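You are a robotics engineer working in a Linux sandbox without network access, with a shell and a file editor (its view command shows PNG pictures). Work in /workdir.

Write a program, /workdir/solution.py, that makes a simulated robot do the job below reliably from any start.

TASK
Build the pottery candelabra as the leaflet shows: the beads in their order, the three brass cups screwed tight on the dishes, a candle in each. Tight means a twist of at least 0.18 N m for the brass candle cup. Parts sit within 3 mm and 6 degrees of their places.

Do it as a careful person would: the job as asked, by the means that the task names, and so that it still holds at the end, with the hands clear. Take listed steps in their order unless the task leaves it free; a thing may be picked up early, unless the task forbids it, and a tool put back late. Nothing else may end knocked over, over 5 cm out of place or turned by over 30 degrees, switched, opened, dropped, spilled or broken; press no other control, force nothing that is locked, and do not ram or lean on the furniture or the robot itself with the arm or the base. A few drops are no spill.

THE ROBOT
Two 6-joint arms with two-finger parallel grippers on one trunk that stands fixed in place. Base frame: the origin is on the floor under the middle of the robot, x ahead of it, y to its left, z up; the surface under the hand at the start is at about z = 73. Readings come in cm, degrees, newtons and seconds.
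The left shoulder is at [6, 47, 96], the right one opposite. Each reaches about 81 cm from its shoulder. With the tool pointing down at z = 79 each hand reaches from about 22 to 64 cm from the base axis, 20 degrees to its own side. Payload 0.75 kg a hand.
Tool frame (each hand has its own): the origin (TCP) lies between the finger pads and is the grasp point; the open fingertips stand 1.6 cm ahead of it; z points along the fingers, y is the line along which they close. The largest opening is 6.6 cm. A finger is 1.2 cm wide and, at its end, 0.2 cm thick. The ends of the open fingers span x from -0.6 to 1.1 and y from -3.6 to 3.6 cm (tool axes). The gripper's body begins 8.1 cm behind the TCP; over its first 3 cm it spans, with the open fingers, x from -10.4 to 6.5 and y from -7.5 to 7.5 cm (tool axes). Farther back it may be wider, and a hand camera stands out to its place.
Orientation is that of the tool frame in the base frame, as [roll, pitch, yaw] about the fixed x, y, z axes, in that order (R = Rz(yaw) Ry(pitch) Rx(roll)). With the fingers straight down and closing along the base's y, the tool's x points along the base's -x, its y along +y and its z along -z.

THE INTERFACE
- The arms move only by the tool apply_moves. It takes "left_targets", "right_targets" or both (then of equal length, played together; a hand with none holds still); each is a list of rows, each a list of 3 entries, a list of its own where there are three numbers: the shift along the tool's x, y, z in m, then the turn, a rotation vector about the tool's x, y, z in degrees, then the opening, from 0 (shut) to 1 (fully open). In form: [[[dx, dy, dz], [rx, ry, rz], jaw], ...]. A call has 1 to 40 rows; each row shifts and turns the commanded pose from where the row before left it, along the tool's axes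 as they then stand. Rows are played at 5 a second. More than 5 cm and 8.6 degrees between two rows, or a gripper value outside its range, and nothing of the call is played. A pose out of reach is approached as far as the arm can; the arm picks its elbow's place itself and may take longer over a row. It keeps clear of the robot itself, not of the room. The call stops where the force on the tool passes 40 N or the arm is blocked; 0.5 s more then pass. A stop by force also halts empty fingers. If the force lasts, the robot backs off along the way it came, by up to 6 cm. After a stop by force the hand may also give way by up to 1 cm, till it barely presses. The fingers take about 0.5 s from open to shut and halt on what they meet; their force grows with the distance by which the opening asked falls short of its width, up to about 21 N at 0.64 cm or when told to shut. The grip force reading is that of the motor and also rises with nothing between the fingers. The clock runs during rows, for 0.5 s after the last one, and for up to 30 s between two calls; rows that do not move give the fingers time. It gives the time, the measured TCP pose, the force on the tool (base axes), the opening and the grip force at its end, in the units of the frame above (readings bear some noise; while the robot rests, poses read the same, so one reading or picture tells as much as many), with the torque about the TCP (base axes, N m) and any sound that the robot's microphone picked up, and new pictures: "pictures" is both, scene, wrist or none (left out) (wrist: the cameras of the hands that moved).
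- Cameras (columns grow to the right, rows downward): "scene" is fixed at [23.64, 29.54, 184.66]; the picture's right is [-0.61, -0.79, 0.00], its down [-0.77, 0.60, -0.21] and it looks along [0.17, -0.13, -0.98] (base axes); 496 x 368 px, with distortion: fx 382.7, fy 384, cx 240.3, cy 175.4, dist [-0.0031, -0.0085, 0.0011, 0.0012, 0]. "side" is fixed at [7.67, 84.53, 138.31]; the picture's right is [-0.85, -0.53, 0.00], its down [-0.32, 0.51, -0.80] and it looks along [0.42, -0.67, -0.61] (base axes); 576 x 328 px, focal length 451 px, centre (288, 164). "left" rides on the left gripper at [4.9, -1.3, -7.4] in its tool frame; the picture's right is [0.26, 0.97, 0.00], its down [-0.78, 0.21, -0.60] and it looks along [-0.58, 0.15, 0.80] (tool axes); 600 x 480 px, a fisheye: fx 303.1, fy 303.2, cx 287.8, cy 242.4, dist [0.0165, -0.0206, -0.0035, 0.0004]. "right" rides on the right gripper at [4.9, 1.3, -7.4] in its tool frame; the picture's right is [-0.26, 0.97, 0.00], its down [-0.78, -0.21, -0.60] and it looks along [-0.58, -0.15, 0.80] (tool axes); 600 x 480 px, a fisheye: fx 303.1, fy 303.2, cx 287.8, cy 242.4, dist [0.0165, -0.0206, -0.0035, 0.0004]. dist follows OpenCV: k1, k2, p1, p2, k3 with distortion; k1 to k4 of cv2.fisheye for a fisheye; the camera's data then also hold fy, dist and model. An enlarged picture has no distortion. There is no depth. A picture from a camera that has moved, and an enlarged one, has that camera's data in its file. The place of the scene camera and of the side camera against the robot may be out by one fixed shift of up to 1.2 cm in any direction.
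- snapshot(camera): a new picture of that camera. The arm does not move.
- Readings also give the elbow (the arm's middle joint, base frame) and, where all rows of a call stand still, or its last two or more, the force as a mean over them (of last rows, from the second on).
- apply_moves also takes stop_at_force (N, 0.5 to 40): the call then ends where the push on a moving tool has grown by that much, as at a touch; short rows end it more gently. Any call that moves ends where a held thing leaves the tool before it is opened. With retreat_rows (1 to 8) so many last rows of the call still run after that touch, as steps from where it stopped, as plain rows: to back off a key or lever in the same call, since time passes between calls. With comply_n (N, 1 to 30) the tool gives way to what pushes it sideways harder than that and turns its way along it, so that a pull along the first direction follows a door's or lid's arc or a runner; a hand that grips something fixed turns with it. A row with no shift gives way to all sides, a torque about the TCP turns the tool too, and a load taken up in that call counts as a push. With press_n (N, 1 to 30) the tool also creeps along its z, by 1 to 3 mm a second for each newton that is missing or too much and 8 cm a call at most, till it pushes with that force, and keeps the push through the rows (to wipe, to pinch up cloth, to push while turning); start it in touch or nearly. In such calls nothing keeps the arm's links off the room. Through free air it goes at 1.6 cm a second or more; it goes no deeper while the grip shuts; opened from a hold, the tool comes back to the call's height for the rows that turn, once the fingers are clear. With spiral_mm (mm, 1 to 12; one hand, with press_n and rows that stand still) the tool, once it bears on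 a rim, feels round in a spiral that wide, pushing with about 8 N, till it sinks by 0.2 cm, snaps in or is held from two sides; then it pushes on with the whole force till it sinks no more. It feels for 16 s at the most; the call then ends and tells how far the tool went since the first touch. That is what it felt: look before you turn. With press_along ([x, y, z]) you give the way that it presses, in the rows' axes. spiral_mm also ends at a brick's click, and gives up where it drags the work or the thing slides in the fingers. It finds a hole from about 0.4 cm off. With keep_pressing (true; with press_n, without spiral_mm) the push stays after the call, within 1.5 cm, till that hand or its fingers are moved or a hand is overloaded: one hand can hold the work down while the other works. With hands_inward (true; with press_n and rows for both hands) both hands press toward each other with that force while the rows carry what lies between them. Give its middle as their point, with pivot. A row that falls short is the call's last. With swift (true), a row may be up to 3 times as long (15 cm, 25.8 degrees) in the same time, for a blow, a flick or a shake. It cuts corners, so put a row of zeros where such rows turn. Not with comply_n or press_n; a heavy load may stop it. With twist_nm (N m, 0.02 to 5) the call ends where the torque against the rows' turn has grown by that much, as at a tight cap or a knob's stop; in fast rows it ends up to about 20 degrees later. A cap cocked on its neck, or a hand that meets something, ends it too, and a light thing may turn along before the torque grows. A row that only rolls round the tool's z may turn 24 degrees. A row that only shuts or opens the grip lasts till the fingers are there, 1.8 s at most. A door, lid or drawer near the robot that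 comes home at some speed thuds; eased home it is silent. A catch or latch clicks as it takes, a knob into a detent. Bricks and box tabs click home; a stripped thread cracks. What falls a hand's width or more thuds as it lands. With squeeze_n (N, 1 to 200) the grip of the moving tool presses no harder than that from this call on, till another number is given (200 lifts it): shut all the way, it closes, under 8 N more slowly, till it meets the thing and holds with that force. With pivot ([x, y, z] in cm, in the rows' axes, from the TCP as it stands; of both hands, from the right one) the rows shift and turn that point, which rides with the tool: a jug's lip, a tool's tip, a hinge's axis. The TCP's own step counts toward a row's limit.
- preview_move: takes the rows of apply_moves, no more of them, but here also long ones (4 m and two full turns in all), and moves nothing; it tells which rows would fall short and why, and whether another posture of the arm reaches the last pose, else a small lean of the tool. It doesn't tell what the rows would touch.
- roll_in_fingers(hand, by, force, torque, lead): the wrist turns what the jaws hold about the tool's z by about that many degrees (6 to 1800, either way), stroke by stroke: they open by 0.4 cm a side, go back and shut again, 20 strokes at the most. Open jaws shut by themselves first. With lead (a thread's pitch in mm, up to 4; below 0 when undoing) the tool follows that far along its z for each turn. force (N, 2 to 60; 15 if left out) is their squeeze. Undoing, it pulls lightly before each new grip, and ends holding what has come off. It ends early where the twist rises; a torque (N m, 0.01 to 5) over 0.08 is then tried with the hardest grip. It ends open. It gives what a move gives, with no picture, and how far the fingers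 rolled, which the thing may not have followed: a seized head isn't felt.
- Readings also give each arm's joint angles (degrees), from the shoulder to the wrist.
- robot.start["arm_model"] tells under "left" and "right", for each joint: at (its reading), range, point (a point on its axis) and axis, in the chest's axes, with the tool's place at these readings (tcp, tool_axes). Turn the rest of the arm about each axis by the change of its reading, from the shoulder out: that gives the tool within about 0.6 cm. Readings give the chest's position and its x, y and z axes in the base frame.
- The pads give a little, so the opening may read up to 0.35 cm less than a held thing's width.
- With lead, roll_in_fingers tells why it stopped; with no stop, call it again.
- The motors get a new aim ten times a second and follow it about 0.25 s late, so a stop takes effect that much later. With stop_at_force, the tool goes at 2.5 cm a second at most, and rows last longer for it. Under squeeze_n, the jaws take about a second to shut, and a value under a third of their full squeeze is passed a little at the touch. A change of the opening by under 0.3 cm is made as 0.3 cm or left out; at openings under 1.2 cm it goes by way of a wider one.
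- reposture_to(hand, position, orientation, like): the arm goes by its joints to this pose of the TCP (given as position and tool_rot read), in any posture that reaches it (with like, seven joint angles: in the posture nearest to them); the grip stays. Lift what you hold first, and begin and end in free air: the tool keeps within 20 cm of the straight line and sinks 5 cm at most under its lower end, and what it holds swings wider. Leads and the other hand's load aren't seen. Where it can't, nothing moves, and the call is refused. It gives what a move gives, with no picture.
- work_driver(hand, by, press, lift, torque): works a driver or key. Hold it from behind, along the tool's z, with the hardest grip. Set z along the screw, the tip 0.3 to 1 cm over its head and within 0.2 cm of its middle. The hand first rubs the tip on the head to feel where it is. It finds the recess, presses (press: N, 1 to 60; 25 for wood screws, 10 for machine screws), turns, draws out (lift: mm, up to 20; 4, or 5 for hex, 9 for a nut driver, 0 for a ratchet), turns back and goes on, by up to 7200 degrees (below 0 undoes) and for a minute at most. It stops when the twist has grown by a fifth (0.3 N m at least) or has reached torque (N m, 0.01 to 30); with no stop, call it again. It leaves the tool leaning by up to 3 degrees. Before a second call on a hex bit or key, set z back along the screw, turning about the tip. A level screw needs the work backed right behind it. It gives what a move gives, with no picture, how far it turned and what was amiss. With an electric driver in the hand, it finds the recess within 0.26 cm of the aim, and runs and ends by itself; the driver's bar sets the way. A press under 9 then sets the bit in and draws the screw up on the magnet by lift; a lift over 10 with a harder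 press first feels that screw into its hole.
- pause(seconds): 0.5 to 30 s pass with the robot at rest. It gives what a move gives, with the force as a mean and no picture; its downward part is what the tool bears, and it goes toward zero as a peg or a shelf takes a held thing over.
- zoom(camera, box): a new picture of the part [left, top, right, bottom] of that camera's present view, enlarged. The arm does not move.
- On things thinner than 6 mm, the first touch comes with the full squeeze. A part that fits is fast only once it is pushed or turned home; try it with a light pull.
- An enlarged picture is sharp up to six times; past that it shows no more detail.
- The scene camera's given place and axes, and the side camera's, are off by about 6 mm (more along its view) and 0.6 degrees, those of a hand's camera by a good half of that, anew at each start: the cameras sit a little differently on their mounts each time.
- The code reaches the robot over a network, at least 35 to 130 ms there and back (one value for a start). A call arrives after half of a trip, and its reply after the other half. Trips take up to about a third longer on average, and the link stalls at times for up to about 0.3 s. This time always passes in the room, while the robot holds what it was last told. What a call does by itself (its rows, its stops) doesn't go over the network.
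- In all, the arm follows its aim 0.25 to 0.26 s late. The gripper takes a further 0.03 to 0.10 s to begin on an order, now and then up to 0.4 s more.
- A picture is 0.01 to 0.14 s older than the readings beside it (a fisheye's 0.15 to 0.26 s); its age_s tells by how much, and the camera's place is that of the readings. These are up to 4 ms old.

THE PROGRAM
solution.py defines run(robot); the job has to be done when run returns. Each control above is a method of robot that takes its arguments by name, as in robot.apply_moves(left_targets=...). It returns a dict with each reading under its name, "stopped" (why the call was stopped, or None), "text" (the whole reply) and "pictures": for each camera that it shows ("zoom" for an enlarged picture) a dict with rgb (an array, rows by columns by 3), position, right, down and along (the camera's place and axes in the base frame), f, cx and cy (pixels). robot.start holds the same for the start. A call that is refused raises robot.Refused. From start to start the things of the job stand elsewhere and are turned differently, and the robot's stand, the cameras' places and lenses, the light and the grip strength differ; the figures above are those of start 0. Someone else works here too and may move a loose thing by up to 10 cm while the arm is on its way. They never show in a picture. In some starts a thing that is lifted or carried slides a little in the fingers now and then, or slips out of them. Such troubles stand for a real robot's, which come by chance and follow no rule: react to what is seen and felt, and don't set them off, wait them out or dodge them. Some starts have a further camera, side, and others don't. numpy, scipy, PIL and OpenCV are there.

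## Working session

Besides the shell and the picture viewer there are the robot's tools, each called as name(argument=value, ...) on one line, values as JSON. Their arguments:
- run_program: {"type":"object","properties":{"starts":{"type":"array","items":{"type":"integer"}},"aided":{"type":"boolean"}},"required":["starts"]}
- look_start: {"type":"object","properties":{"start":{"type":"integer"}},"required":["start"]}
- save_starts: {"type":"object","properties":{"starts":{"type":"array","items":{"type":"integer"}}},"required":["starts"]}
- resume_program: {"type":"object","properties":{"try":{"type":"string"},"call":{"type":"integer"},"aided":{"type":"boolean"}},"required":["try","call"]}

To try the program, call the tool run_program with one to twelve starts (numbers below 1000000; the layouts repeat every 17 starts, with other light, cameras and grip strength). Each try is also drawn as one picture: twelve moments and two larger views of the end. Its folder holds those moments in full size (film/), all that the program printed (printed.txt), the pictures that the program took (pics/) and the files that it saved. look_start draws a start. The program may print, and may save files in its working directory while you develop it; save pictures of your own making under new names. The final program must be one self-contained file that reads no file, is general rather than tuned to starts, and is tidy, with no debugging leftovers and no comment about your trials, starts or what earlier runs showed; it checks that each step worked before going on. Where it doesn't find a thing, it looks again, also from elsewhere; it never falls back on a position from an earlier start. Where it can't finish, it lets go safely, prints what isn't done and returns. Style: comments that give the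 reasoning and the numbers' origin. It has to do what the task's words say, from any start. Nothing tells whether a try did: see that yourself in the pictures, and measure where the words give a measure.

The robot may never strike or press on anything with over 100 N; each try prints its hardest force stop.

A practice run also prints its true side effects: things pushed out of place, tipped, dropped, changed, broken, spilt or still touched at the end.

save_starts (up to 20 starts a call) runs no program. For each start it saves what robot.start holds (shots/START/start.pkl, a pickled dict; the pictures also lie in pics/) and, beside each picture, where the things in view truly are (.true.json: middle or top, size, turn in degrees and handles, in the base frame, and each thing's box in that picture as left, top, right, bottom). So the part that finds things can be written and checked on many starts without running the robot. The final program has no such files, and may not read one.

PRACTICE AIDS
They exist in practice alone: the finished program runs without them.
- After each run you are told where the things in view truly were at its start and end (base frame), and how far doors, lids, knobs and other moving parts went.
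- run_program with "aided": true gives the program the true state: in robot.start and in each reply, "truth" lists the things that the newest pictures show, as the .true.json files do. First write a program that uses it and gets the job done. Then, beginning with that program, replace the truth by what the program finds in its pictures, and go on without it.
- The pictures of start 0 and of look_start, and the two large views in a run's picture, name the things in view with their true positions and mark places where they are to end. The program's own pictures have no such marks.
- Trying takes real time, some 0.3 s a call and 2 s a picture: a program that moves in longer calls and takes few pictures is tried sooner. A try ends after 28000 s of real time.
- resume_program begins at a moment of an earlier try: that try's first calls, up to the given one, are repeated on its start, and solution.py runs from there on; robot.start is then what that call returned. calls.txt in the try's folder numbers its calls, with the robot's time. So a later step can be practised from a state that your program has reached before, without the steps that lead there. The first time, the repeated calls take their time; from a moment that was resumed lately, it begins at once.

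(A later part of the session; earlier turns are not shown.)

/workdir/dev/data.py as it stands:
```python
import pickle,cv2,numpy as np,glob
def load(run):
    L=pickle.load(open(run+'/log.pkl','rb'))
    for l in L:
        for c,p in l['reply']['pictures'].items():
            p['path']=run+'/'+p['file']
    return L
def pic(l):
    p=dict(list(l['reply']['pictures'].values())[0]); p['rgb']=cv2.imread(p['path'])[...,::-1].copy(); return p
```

```bash
cd /workdir && cat src/p3_arm.py
```

```text
# ------------------------------------------------------------------------------------- the arms

# The links, as robot.start["arm_model"] gives them: the elbow sits 6 cm off the upper arm's line.
UPPER_ARM, FOREARM, HAND = np.array([6.0, 0.0, 30.0]), 30.0, 19.975
LONGEST = 59.3                       # shoulder to wrist; 60.6 with the elbow quite straight
LOWEST = np.array([-170, -100, 14, -150, 14, -168])    # joint ranges, kept off their ends and
HIGHEST = np.array([170, 68, 165, 150, 122, 168])      # off the straight wrist
ROW_SHIFT, ROW_TURN, MOST_ROWS = 4.8, 8.3, 40          # just under what apply_moves accepts
# A joint lags its aim by SAG times the weight's leverage on it, and by FRICTION against its way.
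SAG = np.array([0, 0.45, 0.42, 0, 1.6, 0])
FRICTION = np.array([0.24, 0.25, 0.4, 0.16, 0.17, 0.33])
LOADED_FRICTION = np.array([0, 0.2, 0, 0, 0, 0])
DOWN = np.diag([-1.0, 1.0, -1.0])    # fingers down, the hand's camera toward the robot


def leaning(bearing, lean):
    """Tool axes with the fingers tipped by `lean` from straight down toward `bearing`."""
    return about(2, bearing) @ about(1, -np.asarray(lean)) @ DOWN


class Arm:
    """One arm.  Its poses and joint angles are the true ones: the readings plus `zero`."""

    def __init__(self, robot, side):
        self.robot, self.side = robot, side
        self.sign = -1 if side == 'left' else 1
        self.shoulder = (np.array(robot.start['chest position'])
                         + robot.start['arm_model'][side]['point'][1])
        self.zero = np.zeros(6)
        self.way = np.zeros(6)       # the way that each joint last went, from -1 to 1
        self.lag = np.zeros((2, 6))  # learnt lag of each joint, going down and going up
        self.jaw = 1.0
        self.held = None             # the Thing in the fingers, its pose in the tool's frame
        self.note(robot.start)
        self.lose_aim()
        p, R = self.forward(self.read)
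        picture = robot.start['pictures'][side]
        self.eye = (picture['position'] - p) @ R                     # the camera on the tool
        self.axes = np.array([picture[k] for k in ('right', 'down', 'along')]) @ R

    # ---- kinematics, for one pose or many

    def links(self, q):
        """The joints' axes, a point on each, and the tool's pose."""
        q = np.asarray(q, float)
        R = np.broadcast_to(np.eye(3), q.shape[:-1] + (3, 3))
        p = np.broadcast_to(self.shoulder, q.shape[:-1] + (3,))
        axes, points = [], []
        for j, (axis, link) in enumerate(((2, 0 * UP), (1, UPPER_ARM), (1, FOREARM * UP),
                                          (2, 0 * UP), (1, 0 * UP), (2, HAND * UP))):
            sign = self.sign if axis == 2 else 1
            axes.append(sign * R[..., axis])
            points.append(p)
            R = R @ about(axis, sign * q[..., j])
            p = p + R @ link
        return np.stack(axes, -2), np.stack(points, -2), p, R

    def forward(self, q):
        return self.links(q)[2:]

    def inverse(self, p, R):
        """Joint angles with the elbow up; a pose out of reach gives a straight elbow."""
        wrist = p - HAND * R[..., 2] - self.shoulder
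        upper, offset = norm(UPPER_ARM), np.arctan2(UPPER_ARM[0], UPPER_ARM[2])
        bend = np.arccos(np.clip((norm(wrist) ** 2 - upper ** 2 - FOREARM ** 2)
                                 / (2 * upper * FOREARM), -1, 1))
        tip = (np.arctan2(norm(wrist[..., :2]), wrist[..., 2])
               - np.arctan2(FOREARM * np.sin(bend), upper + FOREARM * np.cos(bend)))
        bearing = np.arctan2(wrist[..., 1], wrist[..., 0])
        M = np.swapaxes(about(2, np.degrees(bearing)) @ about(1, np.degrees(tip + bend)), -1, -2) @ R
        return np.degrees(np.stack([
            self.sign * bearing, tip - offset, bend + offset,
            self.sign * np.arctan2(M[..., 1, 2], M[..., 0, 2]),
            np.arccos(np.clip(M[..., 2, 2], -1, 1)),
            self.sign * np.arctan2(M[..., 2, 1], -M[..., 2, 0])], -1))

    def spare(self, p, R):
        """How far within reach a pose is, in cm or in units of 5 degrees; below 0 if out."""
        q = self.inverse(p, R)
        return np.minimum(LONGEST - norm(p - HAND * R[..., 2] - self.shoulder),
                          np.minimum(q - LOWEST, HIGHEST - q).min(-1) / 5)

    def jacobian(self, q, point):
        """Shift of a point riding on the tool, and the tool's turn, per degree of each joint."""
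        axes, points, _, _ = self.links(q)
        return np.c_[np.radians(np.cross(axes, point - points)), axes].T

    def bearing(self, point):
        return np.degrees(np.arctan2(*(point - self.shoulder)[1::-1]))

    # ---- readings

    def note(self, reply):
        roll, pitch, yaw = reply[self.side + '_tool_rot']
        self.read = self.inverse(np.array(reply[self.side + '_position']),
                                 about(2, yaw) @ about(1, pitch) @ about(0, roll))
        self.opening = reply[self.side + '_finger_gap']
        self.reply = reply
        return reply

    @property
    def q(self):
        return self.read + self.zero

    @property
    def pose(self):
        return self.forward(self.q)

    def picture(self):
        """The hand camera's picture that came with the last move, or else a new one."""
        return (self.reply.get('pictures', {}).pop(self.side, None)
                or self.robot.snapshot(camera=self.side)['pictures'][self.side])

    def view(self, picture=None):
        """What the hand's camera sees, with the fingers masked."""
        p, R = self.pose
        view = View(picture or self.picture(), p + R @ self.eye, self.axes @ R.T)
        view.cover(fingers(self.opening, FINGER[:3]), p, R)
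        view.cover(fingers(self.opening, FINGER[2:]), p, R, grow=10)
        return view

    def find_camera(self, pictures):
        """Correct the camera's place on the tool by where the open fingers show in it."""
        model, fits = fingers(FULL_OPENING, FINGER[:2]), []
        for picture in pictures:
            view = View(picture, self.eye, self.axes)
            view.cover(fingers(FULL_OPENING, ((-1.9, -2, 2, 0, 2.2),) + FINGER[2:]),
                       np.zeros(3), np.eye(3))
            starts = [p for depth in (-0.07, 0, 0.07)
                      for p in search(view, model, -depth * self.eye, np.eye(3), 50)]
            # The cameras sit some 0.35 cm and 0.35 degrees off their given places.
            fits.append(best(Fit(view, model, (p, np.eye(3)), belief(0.35, 0.3),
                                 (10, 6, 4, 3, 2, 1.5, 1.5), (np.zeros(3), np.eye(3)), 0.1)
                             for p in starts))
        fit = best(fits)
        debug('camera', self.side, fit.p, turn_vector(fit.R), [round(f.score, 2) for f in fits])  #DEV
        if fit.score < 0.75:
            raise Trouble(f'the {self.side} fingers do not show in their camera')
        self.eye, self.axes = (self.eye - fit.p) @ fit.R, self.axes @ fit.R

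    # ---- motion

    def lag_at(self, q, way):
        """By how much the aim has to lead the joints when they go this way."""
        axes, points, _, R = self.links(q)
        # The weights of upper arm, forearm and hand, on a lever of 30 cm.
        centres = ((0.8, points[1:3].mean(0), 1), (0.7, points[2:4].mean(0), 2),
                   (1.0, points[4] + 8 * R[:, 2], 5))
        load = sum(weight * (np.cross(centre - points, UP) * axes).sum(1) * (np.arange(6) <= last)
                   for weight, centre, last in centres) / 30
        learnt = (self.lag[0] * (1 - way) + self.lag[1] * (1 + way)) / 2
        return SAG * load + (FRICTION + LOADED_FRICTION * np.abs(load)) * way + learnt

    def lose_aim(self):
        """After a stop or one of the robot's own moves, the commanded angles can only be guessed."""
        self.way = np.zeros(6)
        self.aim, self.aim_known = self.read + self.lag_at(self.q, 0), False

    def jump(self, q):
        """Go to q by the robot's own planning.  This also makes the aim known again."""
        aim = q - self.zero + self.lag_at(q, 0)
        p, R = self.forward(aim)
        orientation = np.degrees([np.arctan2(R[2, 1], R[2, 2]), -np.arcsin(R[2, 0]),
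                                  np.arctan2(R[1, 0], R[0, 0])])
        self.note(self.robot.reposture_to(hand=self.side, position=p.tolist(),
                                          orientation=orientation.tolist(),
                                          like=np.insert(aim, 2, 0).tolist()))
        self.aim, self.aim_known, self.way = aim, True, np.zeros(6)

    def play(self, rows, picture=False, **options):
        """Send rows to the robot.  A stop that was not asked for is trouble."""
        while rows:
            now, rows = rows[:MOST_ROWS], rows[MOST_ROWS:]
            reply = self.note(self.robot.apply_moves(
                pictures='wrist' if picture and not rows else 'none',
                **{self.side + '_targets': now}, **options))
            if reply['stopped']:
                debug('stopped', reply['stopped'])  #DEV
                self.lose_aim()
                if 'twist_nm' in options and 'torque' in reply['stopped']:
                    break
                raise Trouble(reply['stopped'].split(';')[0])
        return reply

    def follow(self, path, picture=False, rest=0, learn=0.0):
        """Go through these joint angles, about one row each.

        The aim leads each joint by its lag.  What is left over at the end is learnt by the
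        share `learn`, which has to be 0 for moves that may end in touch with something.
        """
        rows, last = [], self.q
        for q in path:
            self.way = np.clip(self.way + (q - last) / 0.04, -1, 1)
            last, goal = q, q - self.zero + self.lag_at(q, self.way)
            rows += self.rows(self.aim, goal)
            self.aim = goal
        # A fisheye's picture is up to 0.26 s old, so the hand rests for two rows before it.
        self.play(rows + [[[0, 0, 0], [0, 0, 0], self.jaw]] * max(rest, 2 * picture), picture)
        self.lag += learn * np.clip(last - self.q, -1, 1) * np.array([1 - self.way, 1 + self.way]) / 2

    def rows(self, start, end):
        """Rows for apply_moves that take the aim from one set of joint angles to another."""
        for count in range(1, 200):
            p, R = self.forward(np.linspace(start, end, count + 1))
            shifts = [R[i].T @ (p[i + 1] - p[i]) for i in range(count)]
            turns = [turn_vector(R[i].T @ R[i + 1]) for i in range(count)]
            if norm(shifts).max() < ROW_SHIFT and norm(turns).max() < ROW_TURN:
                break
        return [[(s / 100).tolist(), t.tolist(), self.jaw] for s, t in zip(shifts, turns)]

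    def line(self, start, end):
        """Joint angles along the straight way between two poses."""
        (p0, R0), (p1, R1) = start, end
        twist = turn_vector(R1 @ R0.T)
        t = np.linspace(0, 1, int(norm(p1 - p0) + norm(twist) / 3) + 2)
        return self.inverse(p0 + (p1 - p0) * t[:, None], np.array([turn(twist * k) @ R0 for k in t]))

    def glide(self, path, pace=4.0, **options):
        """Follow a close-set joint path at `pace` cm a row, easing in and out against swinging."""
        p, R = self.forward(path)
        turns = np.degrees(norm(np.diff(R, axis=0).reshape(-1, 9))) / np.sqrt(2)
        way = np.r_[0, np.cumsum(np.maximum(norm(np.diff(p, axis=0)) / pace, turns / 7.5) + 1e-6)]
        count = int(way[-1]) + 1 + (2 if pace > 1 else 0)
        steps = np.minimum(np.minimum(np.arange(count), np.arange(count)[::-1]) * 0.35 + 0.3, 1)
        marks = np.cumsum(steps) / steps.sum() * way[-1]
        self.follow(np.array([np.interp(marks, way, joint) for joint in path.T]).T, **options)

    def move(self, p, R=None, pace=2.0, **options):
        """Go straight to a pose; without R the tool keeps its direction."""
        self.glide(self.line(self.pose, (p, self.pose[1] if R is None else R)), pace, **options)

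    def settle(self, point, goal, axis, within=0.1):
        """Bring a point given in the tool's frame onto the line through `goal` along `axis`."""
        for attempt in range(5):
            p, R = self.pose
            miss = across(goal - p - R @ point, axis)
            if norm(miss) < within or attempt == 4:
                debug('settle', attempt, '%.2f' % norm(miss))  #DEV
                return
            # Mostly by the joints with little friction: the shoulder overshoots when reversed.
            ease = np.array([0.3, 0.02, 0.1, 0.3, 0.5, 0.1])
            J = frame(axis)[:, :2].T @ self.jacobian(self.q, p + R @ point)[:3] * ease
            step = J.T @ np.linalg.solve(J @ J.T + 0.02 ** 2 * np.eye(2), miss @ frame(axis)[:, :2])
            self.follow([self.q + 0.85 * ease * step])

    def grip(self, opening):
        """Set the fingers' opening and give them time to get there."""
        self.jaw = min(opening / FULL_OPENING, 1.0)
        self.follow([], rest=3)

    def roll(self, by, pace, **options):
        """Turn the last joint alone, clockwise as the tool looks, at `pace` degrees a row.

        Returns the torque against that turn afterwards, in N m.
        """
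        count = int(abs(by) / pace) + 1
        self.aim = self.aim + np.eye(6)[5] * self.sign * by
        self.play([[[0, 0, 0], [0, 0, by / count], self.jaw]] * count, **options)
        return -self.forward(self.read)[1][:, 2] @ self.reply[self.side + '_moment']
```

```bash
cd /workdir && cat src/p4_base.py src/p5_survey.py src/p6_room.py
```

```text
# ------------------------------------------------------------------ the base, and arm calibration

class Base:
    """The candelabra as built so far, and a Kalman filter on its pose and both arms' zeros.

    The arms are a few degrees off their readings, mostly through wrong joint zeros.  Each
    sighting of the base from another posture tells more of these.
    """
    ZERO_SPREAD = [1.5, 1.0, 1.0, 4.0, 1.5, 3.0]
    PLAY = np.array([0.07, 0.07, 0.1, 0.2, 0.2, 0.2])     # gear play, which no reading shows

    def __init__(self, arms, p, R):
        self.arms, self.p, self.R = arms, p, R
        self.stacks = [[], [], []]                        # the kinds on each rod, from below
        self.covariance = np.diag(np.r_[self.ZERO_SPREAD * 2, np.zeros(6)] ** 2)
        self.loosen([2.0, 2.0, 0.5, 3.0, 3.0, 3.0])

    def loosen(self, spread):
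        """Allow for the base having moved by about so much."""
        self.covariance[12:, 12:] += np.diag(np.square(spread))

    def seat(self, index, kind, level=None):
        """Height over the plate of the middle of a part that sits at this level of a stack."""
        below = self.stacks[index][:level]
        return sum(RISE[k] for k in below) + SHAPES[kind].half

    def model(self):
        return BARE_BASE + [(SHAPES[kind], np.array([ROD_X[i], 0, self.seat(i, kind, level)]))
                            for i, stack in enumerate(self.stacks)
                            for level, kind in enumerate(stack)]

    def sight(self, arm, view):
        """Fit the base in a hand's view and learn from it.

        Returns the base's pose as this arm sees it right now, play included, or None.
        """
        slot = 6 * self.arms.index(arm)
        J = arm.jacobian(arm.q, self.p)
        C = np.zeros((6, 18))
        C[:, slot:slot + 6], C[:, 12:] = -J, np.eye(6)
        S = C @ self.covariance @ C.T + (J * self.PLAY ** 2) @ J.T + np.diag([0.03] * 3 + [0.1] * 3) ** 2
        weight, model, expected = np.linalg.inv(S), self.model(), (self.p, self.R)
        doubt = np.sqrt(np.linalg.eigvalsh(S[:3, :3])[-1])
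        fit = Fit(view, model, expected, weight, (8, 5, 3, 2, 1.5, 1.5))
        if doubt > 0.25 or fit.score < 0.5:
            # Too unsure for a fit from one start: search the picture at several tilts.
            spreads, ways = np.linalg.eigh(S[3:, 3:])
            tilts = [0 * UP] + [sign * np.sqrt(s) * way for s, way in zip(spreads, ways.T)
                                for sign in (1, -1) if s > 1.5 ** 2]
            radius = 20 + 3 * doubt * view.focal[0] / norm(self.p - view.eye)
            starts = [(p, turn(tilt) @ self.R) for tilt in tilts
                      for p in search(view, model, self.p, turn(tilt) @ self.R, radius, 1, 0.5)]
            rough = best(Fit(view, model, start, weight, (14, 10, 8, 6, 4, 3, 2), expected, 0.5)
                         for start in starts)
            fit = best([fit, Fit(view, model, (rough.p, rough.R), weight, (4, 3, 2, 1.5, 1.5),
                                 expected)])
        surprise = np.r_[fit.p - self.p, turn_vector(fit.R @ self.R.T)]
        debug('sight', arm.side, 'score %.2f len %.0f doubt %.2f' % (fit.score, fit.length, doubt), surprise)  #DEV
        show('base', view, fit)  #DEV
        self.fit = fit  #DEV
        if fit.score < 0.5 or fit.length < 15:
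            return None
        gain = self.covariance @ C.T @ weight
        change = gain @ surprise
        self.covariance -= gain @ (S - np.linalg.inv(weight + fit.info)) @ gain.T
        self.covariance[:12, :12] += np.eye(12) * 0.02 ** 2   # keeps the filter from setting hard
        seen_from, was = arm.pose, (fit.p, fit.R)
        for i, each in enumerate(self.arms):
            each.zero = each.zero + change[6 * i:6 * i + 6]
        self.p, self.R = self.p + change[12:15], turn(change[15:]) @ self.R
        shift = arm.pose[1] @ seen_from[1].T
        return arm.pose[0] + shift @ (was[0] - seen_from[0]), shift @ was[1]


# ---------------------------------------------------------------- the table, seen from overhead

TABLE, MAT = 73.0, 73.9              # heights of the table and of the mat on it
MAP_CORNER, MAP_SCALE, MAP_SIZE = np.array([92.0, 80.0]), 5, (420, 800)    # 5 cells to the cm
MAP_HEIGHT = 75.0                    # the pictures are laid onto this plane, that of most parts

# Colours as log(red/green), log(green/blue) and log(green), less those of the ground (the mean
# of mat and table), which takes out the light and the camera's cast: mean and spread.
COLOURS = {
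    'mat': ((0.05, -0.03, -0.3), (0.04, 0.05, 0.25)),
    'table': ((-0.04, 0.03, 0.15), (0.035, 0.035, 0.2)),
    'ball': ((-0.48, -0.68, -0.15), (0.15, 0.18, 0.4)),
    'barrel': ((-0.53, 0.0, 0.1), (0.13, 0.12, 0.35)),
    'diamond': ((0.5, -0.05, -0.4), (0.17, 0.13, 0.35)),
    'disc': ((-0.08, 0.6, 0.44), (0.08, 0.2, 0.17)),
    'dish': ((-0.23, -0.24, 0.52), (0.05, 0.07, 0.22)),
    'cup': ((0.22, 0.95, -0.65), (0.17, 0.42, 0.5)),
    'candle': ((-0.1, 0.17, 0.36), (0.07, 0.06, 0.25)),
    'cloth': ((0.39, -0.13, -0.5), (0.05, 0.04, 0.2)),
    'other': ((-0.2, -0.3, -0.5), (0.4, 0.4, 0.9)),
}


def tints(rgb):
    level = np.log(rgb + np.float32(6))
    return np.stack([level[..., 0] - level[..., 1], level[..., 1] - level[..., 2], level[..., 1]], -1)


def cell(point):
    """Row and column on the map."""
    return (MAP_CORNER - np.asarray(point)[..., :2]) * MAP_SCALE


def oblong(length, width, yaw=0.0):
    """A filter kernel on the map: a round-ended bar, or a disc where it is as wide as long."""
    half = int(length / 2 * MAP_SCALE) + 1
    x, y = np.mgrid[-half:half + 1, -half:half + 1] / MAP_SCALE
    X = np.dstack([x, y]) @ about(2, yaw)[:2, :2]
    X[..., 0] = np.maximum(np.abs(X[..., 0]) - (length - width) / 2, 0)
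    return (norm(X) <= width / 2).astype(np.uint8)


def mean_over(image, kernel, hole=None):
    if hole is not None:
        kernel = kernel - np.pad(hole, (len(kernel) - len(hole)) // 2)
    return cv2.filter2D(image, -1, kernel.astype(np.float32) / kernel.sum())


class Thing:
    """A loose part: its kind, its pose, and how well it showed."""

    def __init__(self, kind, p, R, score):
        self.kind, self.shape, self.p, self.R, self.score = kind, SHAPES[kind], p, R, score


class Survey:
    """A map of the table from nine enlarged tiles of the scene camera's view."""

    def __init__(self, robot):
        height, width = robot.start['pictures']['scene']['rgb'].shape[:2]
        cells = np.moveaxis(np.indices(MAP_SIZE), 0, -1)
        plane = np.dstack([MAP_CORNER - cells / MAP_SCALE, np.full(MAP_SIZE, MAP_HEIGHT)])
        colour, total = np.zeros(MAP_SIZE + (3,), np.float32), np.zeros(MAP_SIZE, np.float32)
        self.tiles = []
        for column, row in np.ndindex(3, 3):
            box = np.array([column, row] * 2) * 0.32 + [0, 0, 0.36, 0.36]
            box = [int(round(side)) for side in box * ([width, height] * 2)]
            picture = robot.zoom(camera='scene', box=box)['pictures']['zoom']
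            tile = View(picture, np.array(picture['position']),
                        np.array([picture[k] for k in ('right', 'down', 'along')]))
            pixels = tile.project(plane).astype(np.float32)
            inside = np.minimum(pixels, np.array(tile.mask.shape[::-1]) - 1 - pixels).min(-1)
            weight = np.clip(inside, 0, 40)
            colour += cv2.remap(tile.smooth, pixels, None, cv2.INTER_LINEAR) * weight[..., None]
            total += weight
            self.tiles.append(tile)
        self.read(colour / np.maximum(total, 1e-6)[..., None], tile.eye)

    def read(self, colour, eye):
        """Sort the map's cells by colour, and find the mat and the big obstacles."""
        self.eye = eye
        self.colour = colour  #DEV
        tint = tints(colour)
        # In front of the robot most of what shows is dark mat or light table.
        (top, left), (bottom, right) = cell([[70, 45], [25, -35]]).astype(int)
        sample = tint[top:bottom:3, left:right:3][colour[top:bottom:3, left:right:3, 0] > 0]
        grounds = np.percentile(sample, [25, 80], axis=0)
        grounds[:, :2] = np.median(sample[:, :2], axis=0)
        for _ in range(5):
            nearer = norm((sample[:, None] - grounds) * [1, 1, 0.25]).argmin(1)
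            grounds = np.array([np.median(sample[nearer == i], axis=0) for i in (0, 1)])
        tint -= grounds.mean(0)
        odds = {name: np.exp(-0.5 * (((tint - mean) / spread) ** 2).sum(-1)) / np.prod(spread)
                for name, (mean, spread) in COLOURS.items()}
        total = sum(odds.values()) + 0.02
        self.share = {name: (odd / total).astype(np.float32) for name, odd in odds.items()}
        self.ground = self.share['mat'] + self.share['table']

        def large(share, width):
            """Where a colour fills patches at least this wide."""
            patch = (mean_over(share, oblong(1.5, 1.5)) > 0.5).astype(np.uint8)
            patch = cv2.morphologyEx(patch, cv2.MORPH_CLOSE, oblong(1.5, 1.5))
            return cv2.morphologyEx(patch, cv2.MORPH_OPEN, oblong(width, width))
        self.cloth = large(self.share['cloth'] + self.share['diamond'], 5.5)
        self.leaflet = large((1 - self.ground) * (np.arange(MAP_SIZE[0]) < cell([68, 0])[0])[:, None]
                             .astype(np.float32), 9)
        self.leaflet &= mean_over(self.share['dish'], oblong(12, 12)) > 0.15
        # The mat is the dark patch in the middle; parts on it may have bitten off corners.
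        dark = (cv2.blur(self.share['mat'] * (tint[..., 2] < -0.05), (3, 3)) > 0.5).astype(np.uint8)
        _, patches = cv2.connectedComponents(cv2.morphologyEx(dark, cv2.MORPH_OPEN, oblong(2, 2)))
        middle = patches[top:bottom, left:right]
        mat = np.argwhere(patches == np.bincount(middle[middle > 0], minlength=2).argmax())
        self.mat = np.zeros(MAP_SIZE, np.uint8)
        if len(mat):
            corners = cv2.boxPoints(cv2.minAreaRect(mat[:, ::-1].astype(np.float32)))
            cv2.fillPoly(self.mat, [np.round(corners).astype(np.int32)], 1)

    def place(self, row_column, height):
        """The point at this height that shows at a cell of the map."""
        seen = np.r_[MAP_CORNER - np.array(row_column) / MAP_SCALE, MAP_HEIGHT]
        return self.eye + (seen - self.eye) * (height - self.eye[2]) / (MAP_HEIGHT - self.eye[2])

    def shown_at(self, points):
        """The cells of the map at which points show."""
        rays = points - self.eye
        return cell(self.eye + rays * (MAP_HEIGHT - self.eye[2]) / rays[..., 2:])

    def floor(self, row_column):
        row, column = np.clip(np.round(row_column).astype(int), 0, np.array(MAP_SIZE) - 1)
        return MAT if self.mat[row, column] else TABLE

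    def find_base(self):
        """The plate's pose, but for which end is which, or None."""
        pale = cv2.resize(self.share['dish'] * (1 - self.leaflet), None, fx=0.5, fy=0.5,
                          interpolation=cv2.INTER_AREA)
        found = []
        for yaw in range(0, 180, 3):
            inner, outer = oblong(14.2, 4.4, yaw), oblong(16.2, 6.4, yaw)   # at half scale
            match = mean_over(pale, inner) - mean_over(pale, outer, inner)
            found.append((match.max(), yaw, np.unravel_index(match.argmax(), match.shape)))
        score, yaw, where = max(found)
        where, along = 2 * np.array(where) + 0.5, about(2, yaw)[:, 0]
        debug('base in map %.2f' % score, yaw)  #DEV
        if score < 0.35:
            return None
        floors = [self.floor(where + MAP_SCALE * x * along[:2]) for x in (-12, 0, 12)]
        height = (np.mean(floors) + floors[1]) / 2 + PLATE_THICKNESS
        return self.place(where, height), about(2, yaw)

    def patch(self, model, p, R):
        """The cells of the map that a model covers."""
        covered = np.zeros(MAP_SIZE, np.uint8)
        for shape, offset in model:
            cells = self.shown_at((shape.cloud + offset) @ R.T + p)[:, ::-1]
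            cv2.fillPoly(covered, [cv2.convexHull(np.round(8 * cells).astype(np.int32))], 1, shift=3)
        return covered

    def hints(self, free):
        """Patches of a part's colour and size with bare ground round them: (kind, cells)."""
        for kind, shape in SHAPES.items():
            share = self.share[kind] + (kind == 'diamond') * self.share['cloth']
            core, reach = 1.7 * shape.radius, 2 * max(shape.radius, shape.half) + 0.6
            ring = oblong(reach + 2, reach + 2), oblong(reach, reach)
            match = ((mean_over(share * free, oblong(core, core)) - mean_over(share, *ring))
                     * np.clip(2 * mean_over(self.ground, *ring), 0, 1))
            cells = np.argwhere((share + self.share['other']) * free > 0.3)
            while match.max() > 0.2:
                where = np.unravel_index(match.argmax(), MAP_SIZE)
                cv2.circle(match, (int(where[1]), int(where[0])), int(0.6 * reach * MAP_SCALE), 0, -1)
                for _ in range(3):
                    blob = cells[norm(cells - where) < 0.5 * reach * MAP_SCALE]
                    where = blob.mean(0) if len(blob) else where
                if len(blob) > 20:
                    yield kind, blob

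    def try_as(self, kind, blob, lying):
        """The thing that a patch shows if it is of this kind, scored by outline and colour."""
        shape, where = SHAPES[kind], blob.mean(0)
        p = self.place(where, self.floor(where) + (shape.radius if lying else shape.half))
        tile = min(self.tiles, key=lambda t: np.abs(t.project(p) / t.mask.shape[::-1] - 0.5).max())
        if lying:
            along = np.r_[np.linalg.eigh(np.cov(blob.T))[1][:, 1], 0]
            starts = [(p, frame(along @ about(2, yaw))) for yaw in (-35, 0, 35, 145, 180, 215)]
        else:
            starts = [(q, np.eye(3)) for q in search(tile, alone(shape), p, np.eye(3), 14)]
        fit = best(Fit(tile, alone(shape), start, belief([0.7, 0.7, 0.2], [4, 4, 15]),
                       (5, 3, 2, 1.5, 1.5)) for start in starts)
        patch = self.patch(alone(shape), fit.p, fit.R)
        inside, border = patch > 0, cv2.dilate(patch, oblong(1.4, 1.4)) > patch
        if not inside.any():
            return Thing(kind, p, np.eye(3), 0), inside
        contrast = self.ground[border].mean() - self.ground[inside].mean()
        score = 0.35 * fit.score + 0.4 * contrast + 0.25 * self.share[kind][inside].mean()
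        return Thing(kind, fit.p, fit.R if lying else np.eye(3), score), inside

    def find_things(self, model, p, R):
        """All that may be loose parts, beside the candelabra that stands at this pose."""
        taken = cv2.dilate(self.patch(model, p, R), oblong(1.4, 1.4)) | self.leaflet | self.cloth
        taken[int(cell([16, 0])[0]):] = 1                  # the robot's own place
        # Glare and shade make the yellowish parts look alike, so each is tried as all of them.
        alike, guesses = ('disc', 'dish', 'cup', 'candle'), []
        for hint, blob in self.hints(1 - taken):
            for kind in alike if hint in alike else (hint,):
                guesses += [self.try_as(kind, blob, lying)
                            for lying in range(1 + (kind in ('barrel', 'cup', 'candle')))]
        things = []
        for thing, inside in sorted(guesses, key=lambda guess: -guess[0].score):
            if thing.score > 0.4 and taken[inside].mean() < 0.35:
                things.append(thing)
                taken |= inside
        return things


# ------------------------------------------------------------------------------ keeping clear

# Balls (x, y, z, radius) that fill a finger, with y counted from half the opening, and the rest
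# of the hand: its rail, the camera in use, the second camera on the far side, and the wrist.
FINGER_BALLS = np.array([(x, y, z, r) for *xs, y, z, r in (
    (0.05, 0.55, 0.15, 1.4, 0.27), (-0.2, 0.65, 0.38, 0.6, 0.38), (-0.45, 0.75, 0.66, -0.5, 0.55),
    (-0.7, 0.8, 1.0, -1.7, 0.75), (-0.9, 0.9, 1.3, -3.0, 1.0), (-1.6, 1.6, 1.65, -4.6, 1.3),
    (-1.7, 1.7, 1.85, -6.2, 1.4)) for x in xs])
HAND_BALLS = np.array([(x, y, -8.7, 1.8) for x in (-1.6, 1.6) for y in (-6.2, -3.1, 0, 3.1, 6.2)]
                      + [(5.2, y, -8.6, 1.8) for y in (-1.3, 1.3)]
                      + [(-5.5, 0, -10.8, 2.2), (-9.8, 0, -11.7, 3.4)]
                      + [(0, 0, z, 3.4) for z in (-13, -16.5, -20)])
NO_WAY = 1000.0                      # the cost of what can't be done


def outside(sideways, upward):
    """Signed distance from a body, given those from its side and from its end."""
    return (np.hypot(np.maximum(sideways, 0), np.maximum(upward, 0))
            + np.minimum(np.maximum(sideways, upward), 0))


def off_plate(points):
    """Level distance from the plate's outline, for points in the base's frame."""
    return outside(np.abs(points[..., 0]) - 12.3, np.abs(points[..., 1]) - PLATE_HALF_WIDTH + 2) - 2


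class Room:
    """Everything that stands on the table, for working out how close a hand comes to it."""

    def __init__(self, survey, things, base):
        self.things, self.base = things, base
        self.shift = np.zeros(3)     # where the arms find things, less where the survey saw them

        def distances(region):
            away, within = (cv2.distanceTransform(part.astype(np.uint8), cv2.DIST_L2, 5)
                            for part in (region == 0, region > 0))
            return np.clip(away - within, -500, 500) / MAP_SCALE
        self.maps = np.dstack([distances(r) for r in (survey.mat, survey.cloth, survey.leaflet)])

    def slide(self, offset):
        """Move all that the survey saw, once a hand has seen how far off it is."""
        self.shift = self.shift + offset * [1, 1, 0]
        for thing in self.things:
            thing.p = thing.p + offset * [1, 1, 0]

    def level_gaps(self, points):
        """Level distances from the mat, the cloth and the leaflet; below 0 inside."""
        cells = np.clip(np.round(cell(points - self.shift)).astype(int), 0, np.array(MAP_SIZE) - 1)
        return np.moveaxis(self.maps[cells[..., 0], cells[..., 1]], -1, 0)

    def floor(self, points):
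        return np.where(self.level_gaps(points)[0] < 0, MAT, TABLE)

    def gaps(self, points, radii, without=()):
        """The gaps between balls and each obstacle, along a new last axis."""
        mat, cloth, leaflet = self.level_gaps(points)
        height, base = points[..., 2] - TABLE, self.base
        gaps = [np.minimum(height, outside(mat, height - (MAT - TABLE))),
                outside(cloth, height - np.clip(4 - cloth, 4, 10)) + 1,   # a soft heap, 10 cm high
                leaflet + 0.2 * np.maximum(height - 2, 0)]                # it leans back
        bodies = [(t.p, t.R[:, 2], t.shape) for t in self.things if t not in without]
        if base not in without:
            local = (points - base.p) @ base.R
            gaps.append(outside(off_plate(local), local[..., 2]))
            bodies += [(base.p + base.R @ offset, base.R[:, 2], shape)
                       for shape, offset in base.model()[1:]]
        low, high = points.reshape(-1, 3).min(0) - 12, points.reshape(-1, 3).max(0) + 12
        for centre, axis, shape in bodies:
            if (low < centre).all() and (centre < high).all():
                relative = points - centre
                along = relative @ axis
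                beside = np.sqrt(np.maximum((relative ** 2).sum(-1) - along ** 2, 0))
                gaps.append(outside(beside - shape.radius, np.abs(along) - shape.half))
        return np.stack(gaps, -1) - np.asarray(radii)[..., None]

    def arm_gaps(self, arm, q, opening, without=(), held=None):
        """The least gap between the arm and each obstacle, for each set of joint angles."""
        _, joints, p, R = arm.links(q)
        finger = FINGER_BALLS + [0, opening / 2, 0, 0]
        balls = [finger, finger * [1, -1, 1, 1], HAND_BALLS]
        if held:
            reach = max(held.shape.half - 0.6 * held.shape.radius, 0)
            balls.append([np.r_[held.p + k * reach * held.R[:, 2], 1.15 * held.shape.radius]
                          for k in (-1, 0, 1)])
        balls = np.vstack(balls)
        forearm = [joints[..., 4, :] * (1 - k) + joints[..., 2, :] * k for k in (0.15, 0.3, 0.5)]
        points = np.concatenate([p[..., None, :] + balls[:, :3] @ np.swapaxes(R, -1, -2),
                                 np.stack(forearm, -2)], -2)
        gaps = self.gaps(points, np.r_[balls[:, 3], [3.3] * 3], without)
        gaps[..., :2 * len(finger), 0] += 0.6              # the fingertips may brush the floor
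        return gaps.min(-2)

    def cost(self, arm, p, R, opening, stations, without=()):
        """How awkward it is to work at each of these poses.

        The hand also has to pass `stations`: (cm back along the tool, cm up) from the pose.
        """
        back, up = np.array(stations, float).T[..., None]
        points = p[..., None, :] - back * R[..., None, :, 2] + up * UP
        axes = np.broadcast_to(R[..., None, :, :], points.shape + (3,))
        spare = arm.spare(points, axes).min(-1)
        able = (spare > 0) & (R[..., 2, 2] < -0.2)
        cost = np.full(spare.shape, NO_WAY)
        if able.any():
            q = arm.inverse(points[able], axes[able])
            gaps = self.arm_gaps(arm, q, opening, without).min(1)
            cost[able] = (np.square(np.maximum(1.5 - gaps, 0)).sum(-1)
                          + 40 * np.maximum(0.2 - gaps, 0).sum(-1)
                          + 0.7 * np.square(np.maximum(2 - spare[able], 0))
                          + np.square(q[:, 0, 3] / 90) + np.square(q[:, 0, 5] / 150)
                          + NO_WAY * (gaps.min(-1) < -0.3))
        return cost

    def route(self, arm, p, R):
        """A joint path to a pose: up, across at the lowest height that is clear, and down."""
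        def raised(point, axes, height):
            point = np.r_[point[:2], max(height, point[2])]
            while norm(point - HAND * axes[:, 2] - arm.shoulder) > LONGEST + 0.5:
                point = point + 0.3 * unit((arm.shoulder - point) * [1, 1, 0])
            return point, axes
        for height in np.arange(min(arm.pose[0][2], p[2]), 108, 2):
            first, last = raised(*arm.pose, height), raised(p, R, height)
            over = np.linspace(arm.inverse(*first), arm.inverse(*last), 40)
            opening = max(arm.opening, arm.jaw * FULL_OPENING)
            if self.arm_gaps(arm, over, opening, held=arm.held).min() > 2.2:
                break
        return np.vstack([arm.line(arm.pose, first), over, arm.line(last, (p, R))])
```

```bash
cd /workdir && cat dev/mk.sh dev/hook.py dev/env.py dev/exp_common.py
```

```text
#!/bin/bash
# mk.sh experiment.py [state.pkl]
cd /workdir
cat src/p[1-5]*.py dev/hook.py dev/exp_common.py > solution.py
[ -n "$2" ] && python -c "import sys,zlib,base64;print('STATE=%r'%base64.b64encode(zlib.compress(open('$2','rb').read())))" >> solution.py
cat $1 >> solution.py
python -m py_compile solution.py
import pickle as _pickle, time as _time, os as _os
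np.set_printoptions(precision=2, suppress=True, linewidth=200)
_LOG = []; _N = [0]; _T = [0.0]; _F = []
def debug(*a):
    if not _F: _F.append(open('debug.txt', 'w') if _os.environ.get('DEVOUT') is None else __import__('sys').stdout)
    print('[%d %.0fs]' % (_N[0], _T[0]), *a, file=_F[0], flush=True)
def overlay(view, *fits):
    im = view.rgb[..., ::-1].copy(); im[view.mask > 0] = im[view.mask > 0] * 0.6 + 30
    for f in fits:
        for q, g in zip(getattr(f, 'pixels', []), getattr(f, 'found', [])):
            cv2.circle(im, (int(q[0] * 16), int(q[1] * 16)), 11, (0, 255, 0) if g > .35 else (255, 0, 255), -1, cv2.LINE_AA, 4)
    return im
def show(tag, view, *fits):
    if _os.environ.get('DEVOUT') is None: cv2.imwrite('ov_%04d_%s.jpg' % (_N[0], tag), overlay(view, *fits), [1, 92])
class Log:
    def __init__(s, robot): s.r = robot; s.start = robot.start; s.Refused = robot.Refused; s.f = open('calls.pkl', 'wb'); _pickle.dump(dict(call='start', args={}, reply=s.strip(robot.start)), s.f)
    def strip(s, r):
        d = {a: b for a, b in r.items() if a != 'pictures'}
        d['pictures'] = {c: {a: b for a, b in p.items() if a != 'rgb'} for c, p in r.get('pictures', {}).items()}
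        for c, p in r.get('pictures', {}).items():
            fn = 'im_%04d_%s.png' % (_N[0], c); cv2.imwrite(fn, p['rgb'][..., ::-1]); d['pictures'][c]['file'] = fn
        return d
    def __getattr__(s, name):
        f = getattr(s.r, name)
        def g(**k):
            t = _time.time(); r = f(**k); _N[0] += 1; _T[0] = r.get('time_s', _T[0])
            _pickle.dump(dict(call=name, args=k, reply=s.strip(r), wall=_time.time() - t), s.f); s.f.flush()
            return r
        return g
import io as _io, base64 as _b64, zlib as _zlib
class _P(_pickle.Pickler):
    def persistent_id(s, o):
        if isinstance(o, Log): return ('robot', 0)
        if isinstance(o, type) and globals().get(o.__name__) is o: return ('class', o.__name__)
        if isinstance(o, Turned):
            for k, v in SHAPES.items():
                if v is o: return ('shape', k)
        if isinstance(o, (View, Fit)): return ('none', 0)
        if isinstance(o, np.ndarray) and o.nbytes > 1e6: return ('none', 0)
def checkpoint(state):
    with open('state_%04d.pkl' % _N[0], 'wb') as f: _P(f).dump(state)
    debug('checkpoint')
def restore(blob, robot):
    class U(_pickle.Unpickler):
        def persistent_load(s, i): return {'robot': lambda k: robot, 'class': lambda k: globals()[k], 'shape': lambda k: SHAPES[k], 'none': lambda k: None}[i[0]](i[1])
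    return U(_io.BytesIO(_zlib.decompress(_b64.b64decode(blob)))).load()
import os, sys, glob, pickle, json, time
os.environ['DEVOUT']='1'; sys.path.insert(0,'/workdir/dev')
for _f in sorted(glob.glob('/workdir/src/p*.py'))+['/workdir/dev/hook.py']: exec(compile(open(_f).read(),_f,'exec'))
from mont import mont
from data import load, pic
class Fake:
    def __init__(s,start): s.start=start
def calls(run):
    out=[]; f=open(run+'/calls.pkl','rb')
    while True:
        try: l=pickle.load(f)
        except EOFError: return out
        for p in l['reply']['pictures'].values(): p['path']=run+'/'+p['file']
        out.append(l)
def withrgb(p): p=dict(p); p['rgb']=cv2.imread(p['path'])[...,::-1].copy(); return p
NAMES={'diamond':'diamond','ball':'ball','barrel':'barrel','disc':'disc','dish':'drip','candle':'beeswax'}
def lean_for(arm,p,lo=0,spare=.8):
    for l in range(lo,60):
        if LONGEST-norm(p-HAND*leaning(arm.bearing(p),l)[:,2]-arm.shoulder)>spare: return l
def park(arm):
    p=np.array([11,-arm.sign*20,103.]); arm.jump(arm.inverse(p,leaning(arm.bearing(p),0)))
def travel(arm,p,R,high=94,**k):
    p0,R0=arm.pose; way=[]
    if p0[2]<high: way+=arm.line(np.r_[p0[:2],high],R0,3)
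    way+=[arm.inverse(np.r_[p[:2],max(p[2],high)],R)]
    if p[2]<high: way+=arm.line(p,R,3,start=(np.r_[p[:2],high],R))
    return arm.follow(way,**k)
def calibrate(arm,base):
    pics=[]; c=base.p+3*UP
    for lean,roll in ((0,0),(5,70),(30,20),(5,-70),(20,-20)):
        while True:
            R=leaning(arm.bearing(c),lean)@about(2,roll); p=c-R@(np.array([4.9,0,-7.4])+25*np.array([-np.sin(.22),0,np.cos(.22)]))
            if arm.spare(p,R)>.3 or lean>60: break
            lean+=2
        if lean>60: continue
        r=arm.follow([arm.inverse(p,R)],picture=True,rest=3); P=r['pictures'][arm.side]
        if not pics: arm.find_camera([P,arm.robot.start['pictures'][arm.side]])
        pics.append(P); base.sight(arm,arm.view(P))
def setup(robot,sides=('left','right')):
    arms=[Arm(robot,h) for h in ('left','right')]
    for a in arms: park(a)
    S=Survey(robot); p,R=S.find_base(); things=S.find_things(BARE_BASE,p,R)
    b=robot.snapshot(camera='scene')['truth'][0]
    if R[:,0]@about(2,b['yaw'])[:,0]<0: R=R@about(2,180)
    base=Base(arms,p,R)
    for a in arms:
        if a.side in sides: calibrate(a,base); park(a)
    for t in things: t.p[:2]+=(base.p-p)[:2]
    return arms,base,things
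def pick(arm,kind,p,lean,grip=(.3,0,1.0),up=0,bearing=None):
    sh=SHAPES[kind]; R=leaning(bearing_for(arm,p,lean) if bearing is None else bearing,lean); grip=np.array(grip)
    jaw=min(1,(2*sh.radius+2.4)/6.6)
    r=travel(arm,p+up*UP-R@grip-R[:,2]*6+UP,R,jaw=jaw,picture=True,rest=3); v=arm.view(r['pictures'][arm.side])
    f=best(Fit(v,alone(sh),(q,np.eye(3)),belief([1.5,1.5,.3],2),(8,5,3,2,1.5,1.5),(p,np.eye(3)),.1) for q in search(v,alone(sh),p,np.eye(3),70,3))
    debug('part',kind,'%.2f'%f.score,f.p-p,turn_vector(f.R)); show('part',v,f)
    goal=f.p+up*UP-R@grip
    arm.follow(arm.line(goal-R[:,2]*3,R)); arm.follow(arm.line(goal,R,1,start=(goal-R[:,2]*3,R)),learn=0)
    tp,tR=arm.pose; held=(tR.T@(f.p-tp),tR.T@f.R); debug('at grasp',tp-goal)
    r=arm.follow([],jaw=0,rest=3); debug('gap',arm.opening,r[arm.side+'_grasp_force'],arm.pose[0]-tp)
    r=arm.follow(arm.line(arm.pose[0]+5*UP),picture=True)
    return inhand(arm,kind,held,arm.view(r['pictures'][arm.side]))
def inhand(arm,kind,held,v):
    tp,tR=arm.pose; st=(tp+tR@(held[0]*[1,0,1]),tR@held[1])
    f=Fit(v,alone(SHAPES[kind]),st,belief([.3,.05,.3],[2,5,2],tR),(10,8,5,3,2,1.5,1.5),step=.1); new=(tR.T@(f.p-tp),tR.T@f.R)
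    debug('inhand','%.2f'%f.score,new[0],new[0]-held[0],turn_vector(swing(held[1][:,2],new[1][:,2])),'gap',arm.opening); show('hand',v,f)
    return new
def tool_for(held,p,axis,bearing,lean):
    R=leaning(bearing,lean); R=swing(R@held[1][:,2],axis)@R
    return p-R@held[0],R
def align(arm,base,i,kind,held,lean,top=None,bearing=None):
    sh=SHAPES[kind]; top=ROD_LENGTH[i] if top is None else top
    at=lambda B,z:B[0]+B[1]@[ROD_X[i],0,z+sh.half]
    B=(base.p,base.R); b=bearing_for(arm,at(B,0),lean) if bearing is None else bearing
    p,R=tool_for(held,at(B,top+3),B[1][:,2],b,lean)
    r=travel(arm,p-R[:,0]*0-R[:,2]*2,R,high=max(94,p[2]),picture=True,rest=3)
    for z in (1.2,.35):
        v=arm.view(r['pictures'][arm.side]); held=inhand(arm,kind,held,v); tp,tR=arm.pose; v.cover(alone(sh),tp+tR@held[0],tR@held[1])
        B=base.sight(arm,v) or B
        p,R=tool_for(held,at(B,top+z),B[1][:,2],b,lean)
        r=arm.follow(arm.line(p,R,1),picture=z>1,rest=2)
    arm.settle(p,R,held[0]-held[1][:,2]*sh.half)
    def where():
        tp,tR=arm.pose; return B[1].T@(tp+tR@(held[0]-held[1][:,2]*sh.half)-B[0])-[ROD_X[i],0,top]
    return held,(lambda z:tool_for(held,at(B,top+z),B[1][:,2],b,lean)),where
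def thread(arm,base,i,kind,held,lean,drop=.25):
    sh=SHAPES[kind]; end=base.seat(i,kind)-sh.half+drop-ROD_LENGTH[i]
    for attempt in range(3):
        held,pose_at,where=align(arm,base,i,kind,held,lean)
        debug('above',where())
        r=arm.follow(arm.line(*pose_at(-.65),.35),learn=0); w=where(); debug('entered',w,r[arm.side+'_wrist_force'])
        base.loosen([.3,.3,.03,.2,.2,1.5])
        if w[2]<-.35: break
        arm.follow(arm.line(*pose_at(2),1),learn=0)
    if end<-.65: r=arm.follow(arm.line(*pose_at(end),1),learn=0); debug('down',where(),end,r[arm.side+'_wrist_force'])
    arm.follow([],jaw=min(1,(2*sh.radius+1.2)/6.6),rest=2); base.stacks[i].append(kind)
    p,R=arm.pose; r=arm.follow(arm.line(p-R[:,2]*4+UP*2)+arm.line(np.r_[(p-R[:,2]*7)[:2],93],R,start=(p-R[:,2]*4+UP*2,R)),picture=True,rest=3); base.sight(arm,arm.view(r['pictures'][arm.side]))
def bearing_for(arm,p,lean):
    for d in sorted(range(-120,121,10),key=abs):
        b=arm.bearing(p)+d
        if min(arm.spare(p+z*UP,leaning(b,lean)) for z in (0,6,12))>1: return b
    return arm.bearing(p)
```

```bash
cd /workdir && cat dev/e10.py; echo ------; cat dev/e9.py; echo -----; cat dev/t18.py
```

```text
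def run(robot):
    robot=Log(robot); arms,base,things=setup(robot,('left',)); arm=arms[0]
    p=base.p+base.R@[0,0,4]; R=leaning(arm.bearing(p),35); g=np.array([.3,0,.5])
    r=travel(arm,p-R@g-R[:,2]*7,R,jaw=.5,picture=True,rest=3); B=base.sight(arm,arm.view(r['pictures']['left'])); p=B[0]+B[1]@[0,0,4]
    arm.follow(arm.line(p-R@g,R,1),learn=0); arm.follow([],jaw=0,rest=4); debug('gap',arm.opening,arm.reply['left_wrist_force'])
    checkpoint((arms,base,things))
    p0,R0=arm.pose; r=arm.follow(arm.line(p0+3*UP,R0,.5),learn=0,rest=3,picture=True); debug('lifted',arm.pose[0]-p0,r['left_wrist_force'],r['left_moment'],r['stopped'])
    debug(robot.snapshot(camera='scene')['truth'][0])
    p1=p0+[-17,3,3]; R1=about(2,-35)@R0
    r=arm.follow(arm.line(p1,R1,1),learn=0,rest=3); debug('moved',arm.pose[0]-p1,r['left_wrist_force'],r['left_moment'],r['stopped'])
    debug(robot.snapshot(camera='scene')['truth'][0])
    r=arm.follow(arm.line(p1-3.9*UP,R1,.5),learn=0,rest=3); debug('down',arm.pose[0]-p1,r['left_wrist_force'],r['left_moment'],r['stopped'])
    arm.follow([],jaw=.5,rest=3); p,R=arm.pose; arm.follow(arm.line(p-R[:,2]*8)); travel(arm,p-R[:,2]*8+15*UP,R); park(arm)
------
def run(robot):
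    robot=Log(robot); arms,base,things,i,held=restore(STATE,robot); arm=arms[1]
    def where():
        tp,tR=arm.pose; return base.R.T@(tp-base.p)-[ROD_X[i],0,ROD_LENGTH[i]]
    def roll(by,step=24,**k):
        n=int(np.ceil(abs(by)/step)); r=arm.note(robot.apply_moves(right_targets=[[[0,0,0],[0,0,by/n],arm.jaw]]*n,pictures='none',**k))
        if r['stopped']: arm.lose_aim()
        else: arm.aim=arm.aim+np.eye(6)[5]*by*arm.sign
        debug('roll',by,where(),'q6 %.1f'%arm.q[5],'gap',arm.opening,r['right_wrist_force'],r['right_moment'],r['stopped']); return r
    debug(where(),arm.q,held[0]); done=False
    for k in range(6):
        while arm.q[5]*arm.sign<120:
            r=roll(48,12,twist_nm=.22)
            if r['stopped']: done=True; break
        v=arm.view(); inhand(arm,'cup',held,v)
        if done: break
        arm.follow([],jaw=3.6/6.6,rest=2); roll(-120-arm.q[5]*arm.sign)
        v=arm.view(); tp,tR=arm.pose; top=base.p+base.R@[ROD_X[i],0,ROD_LENGTH[i]+1.48-.5]
        f=Fit(v,alone(SHAPES['cup']),(top,base.R),belief([.2,.2,.3],2),(8,5,3,2,1.5,1.5),step=.1); debug('cup',f.score,base.R.T@(f.p-top)-[0,0,.5]); show('cup',v,f)
        arm.follow([],jaw=0,rest=3); p,R=arm.pose
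        arm.aim=arm.aim; r=arm.note(robot.apply_moves(right_targets=[[[0,0,.001],[0,0,0],0]],pictures='none')); arm.aim=arm.inverse(arm.forward(arm.aim)[0]+.1*arm.forward(arm.aim)[1][:,2],arm.forward(arm.aim)[1])
    u=robot.snapshot(camera='side')['pictures']['side']; q=View(u,np.array(u['position']),np.array([u[k] for k in ('right','down','along')])).project(arm.pose[0])
    robot.zoom(camera='side',box=[int(q[0]-40),int(q[1]-30),int(q[0]+40),int(q[1]+50)])
-----
exec(open('dev/env.py').read())
class Tiles:
    def __init__(s,run):
        L=load(run); s.t=[pic(l) for l in L if l['tag']=='tile']; s.start={'pictures':{'scene':{'rgb':np.zeros((368,496,3))}}}
    def zoom(s,**k): return {'pictures':{'zoom':s.t.pop(0)}}
def drawsurvey(S,things,B=None):
    im=S.colour[...,::-1].astype(np.uint8).copy()
    for m,c in ((S.mat,(255,255,0)),(S.cloth,(0,255,255)),(S.leaflet,(255,0,255))): cv2.drawContours(im,cv2.findContours(m,cv2.RETR_LIST,cv2.CHAIN_APPROX_NONE)[0],-1,c,1)
    for t in things:
        r,c=S.shown_at(t.p).astype(int); cv2.putText(im,'%s %.2f'%(t.kind[:4],t.score),(int(c)-20,int(r)-12),0,.4,(255,255,255),1,cv2.LINE_AA); cv2.circle(im,(int(c),int(r)),2,(0,255,0),-1)
    if B is not None:
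        for x in (-14,0,14): r,c=S.shown_at(B[0]+B[1][:,0]*x).astype(int); cv2.circle(im,(int(c),int(r)),3,(255,0,0),-1)
    return im
if __name__=='__main__':
  out=[]
  for run in sorted(glob.glob('runs/00[457]_*')):
    r=Tiles(run)
    if not r.t: continue
    t0=time.time(); S=Survey(r); t1=time.time(); B=S.find_base(); t2=time.time(); th=S.find_things(BARE_BASE,*B); t3=time.time()
    s=int(run.split('start')[1]); T=json.load(open(f'shots/{s%17}/pics/000_scene.true.json'))['things']
    off=B[0][:2]-T[0]['centre'][:2]; err=[]
    for t in T[1:]:
        k={'drip':'dish','beeswax':'candle'}.get(t['name'].split()[0],t['name'].split()[0]); c=[x for x in th if x.kind==k]
        err.append(min(norm(x.p[:2]-off-t['centre'][:2]) for x in c) if c else 99)
    print(s,'t %.1f %.1f %.1f'%(t1-t0,t2-t1,t3-t2),'off',off,'max err %.1f'%max(err),{k:' '.join('%.2f%s'%(x.score,'L'*int(x.R[2,2]<.5)) for x in th if x.kind==k) for k in SHAPES})
    out.append(drawsurvey(S,th,B))
  mont(out[:6],2,800); mont(out[6:],2,800,out='v/m2.png')
```

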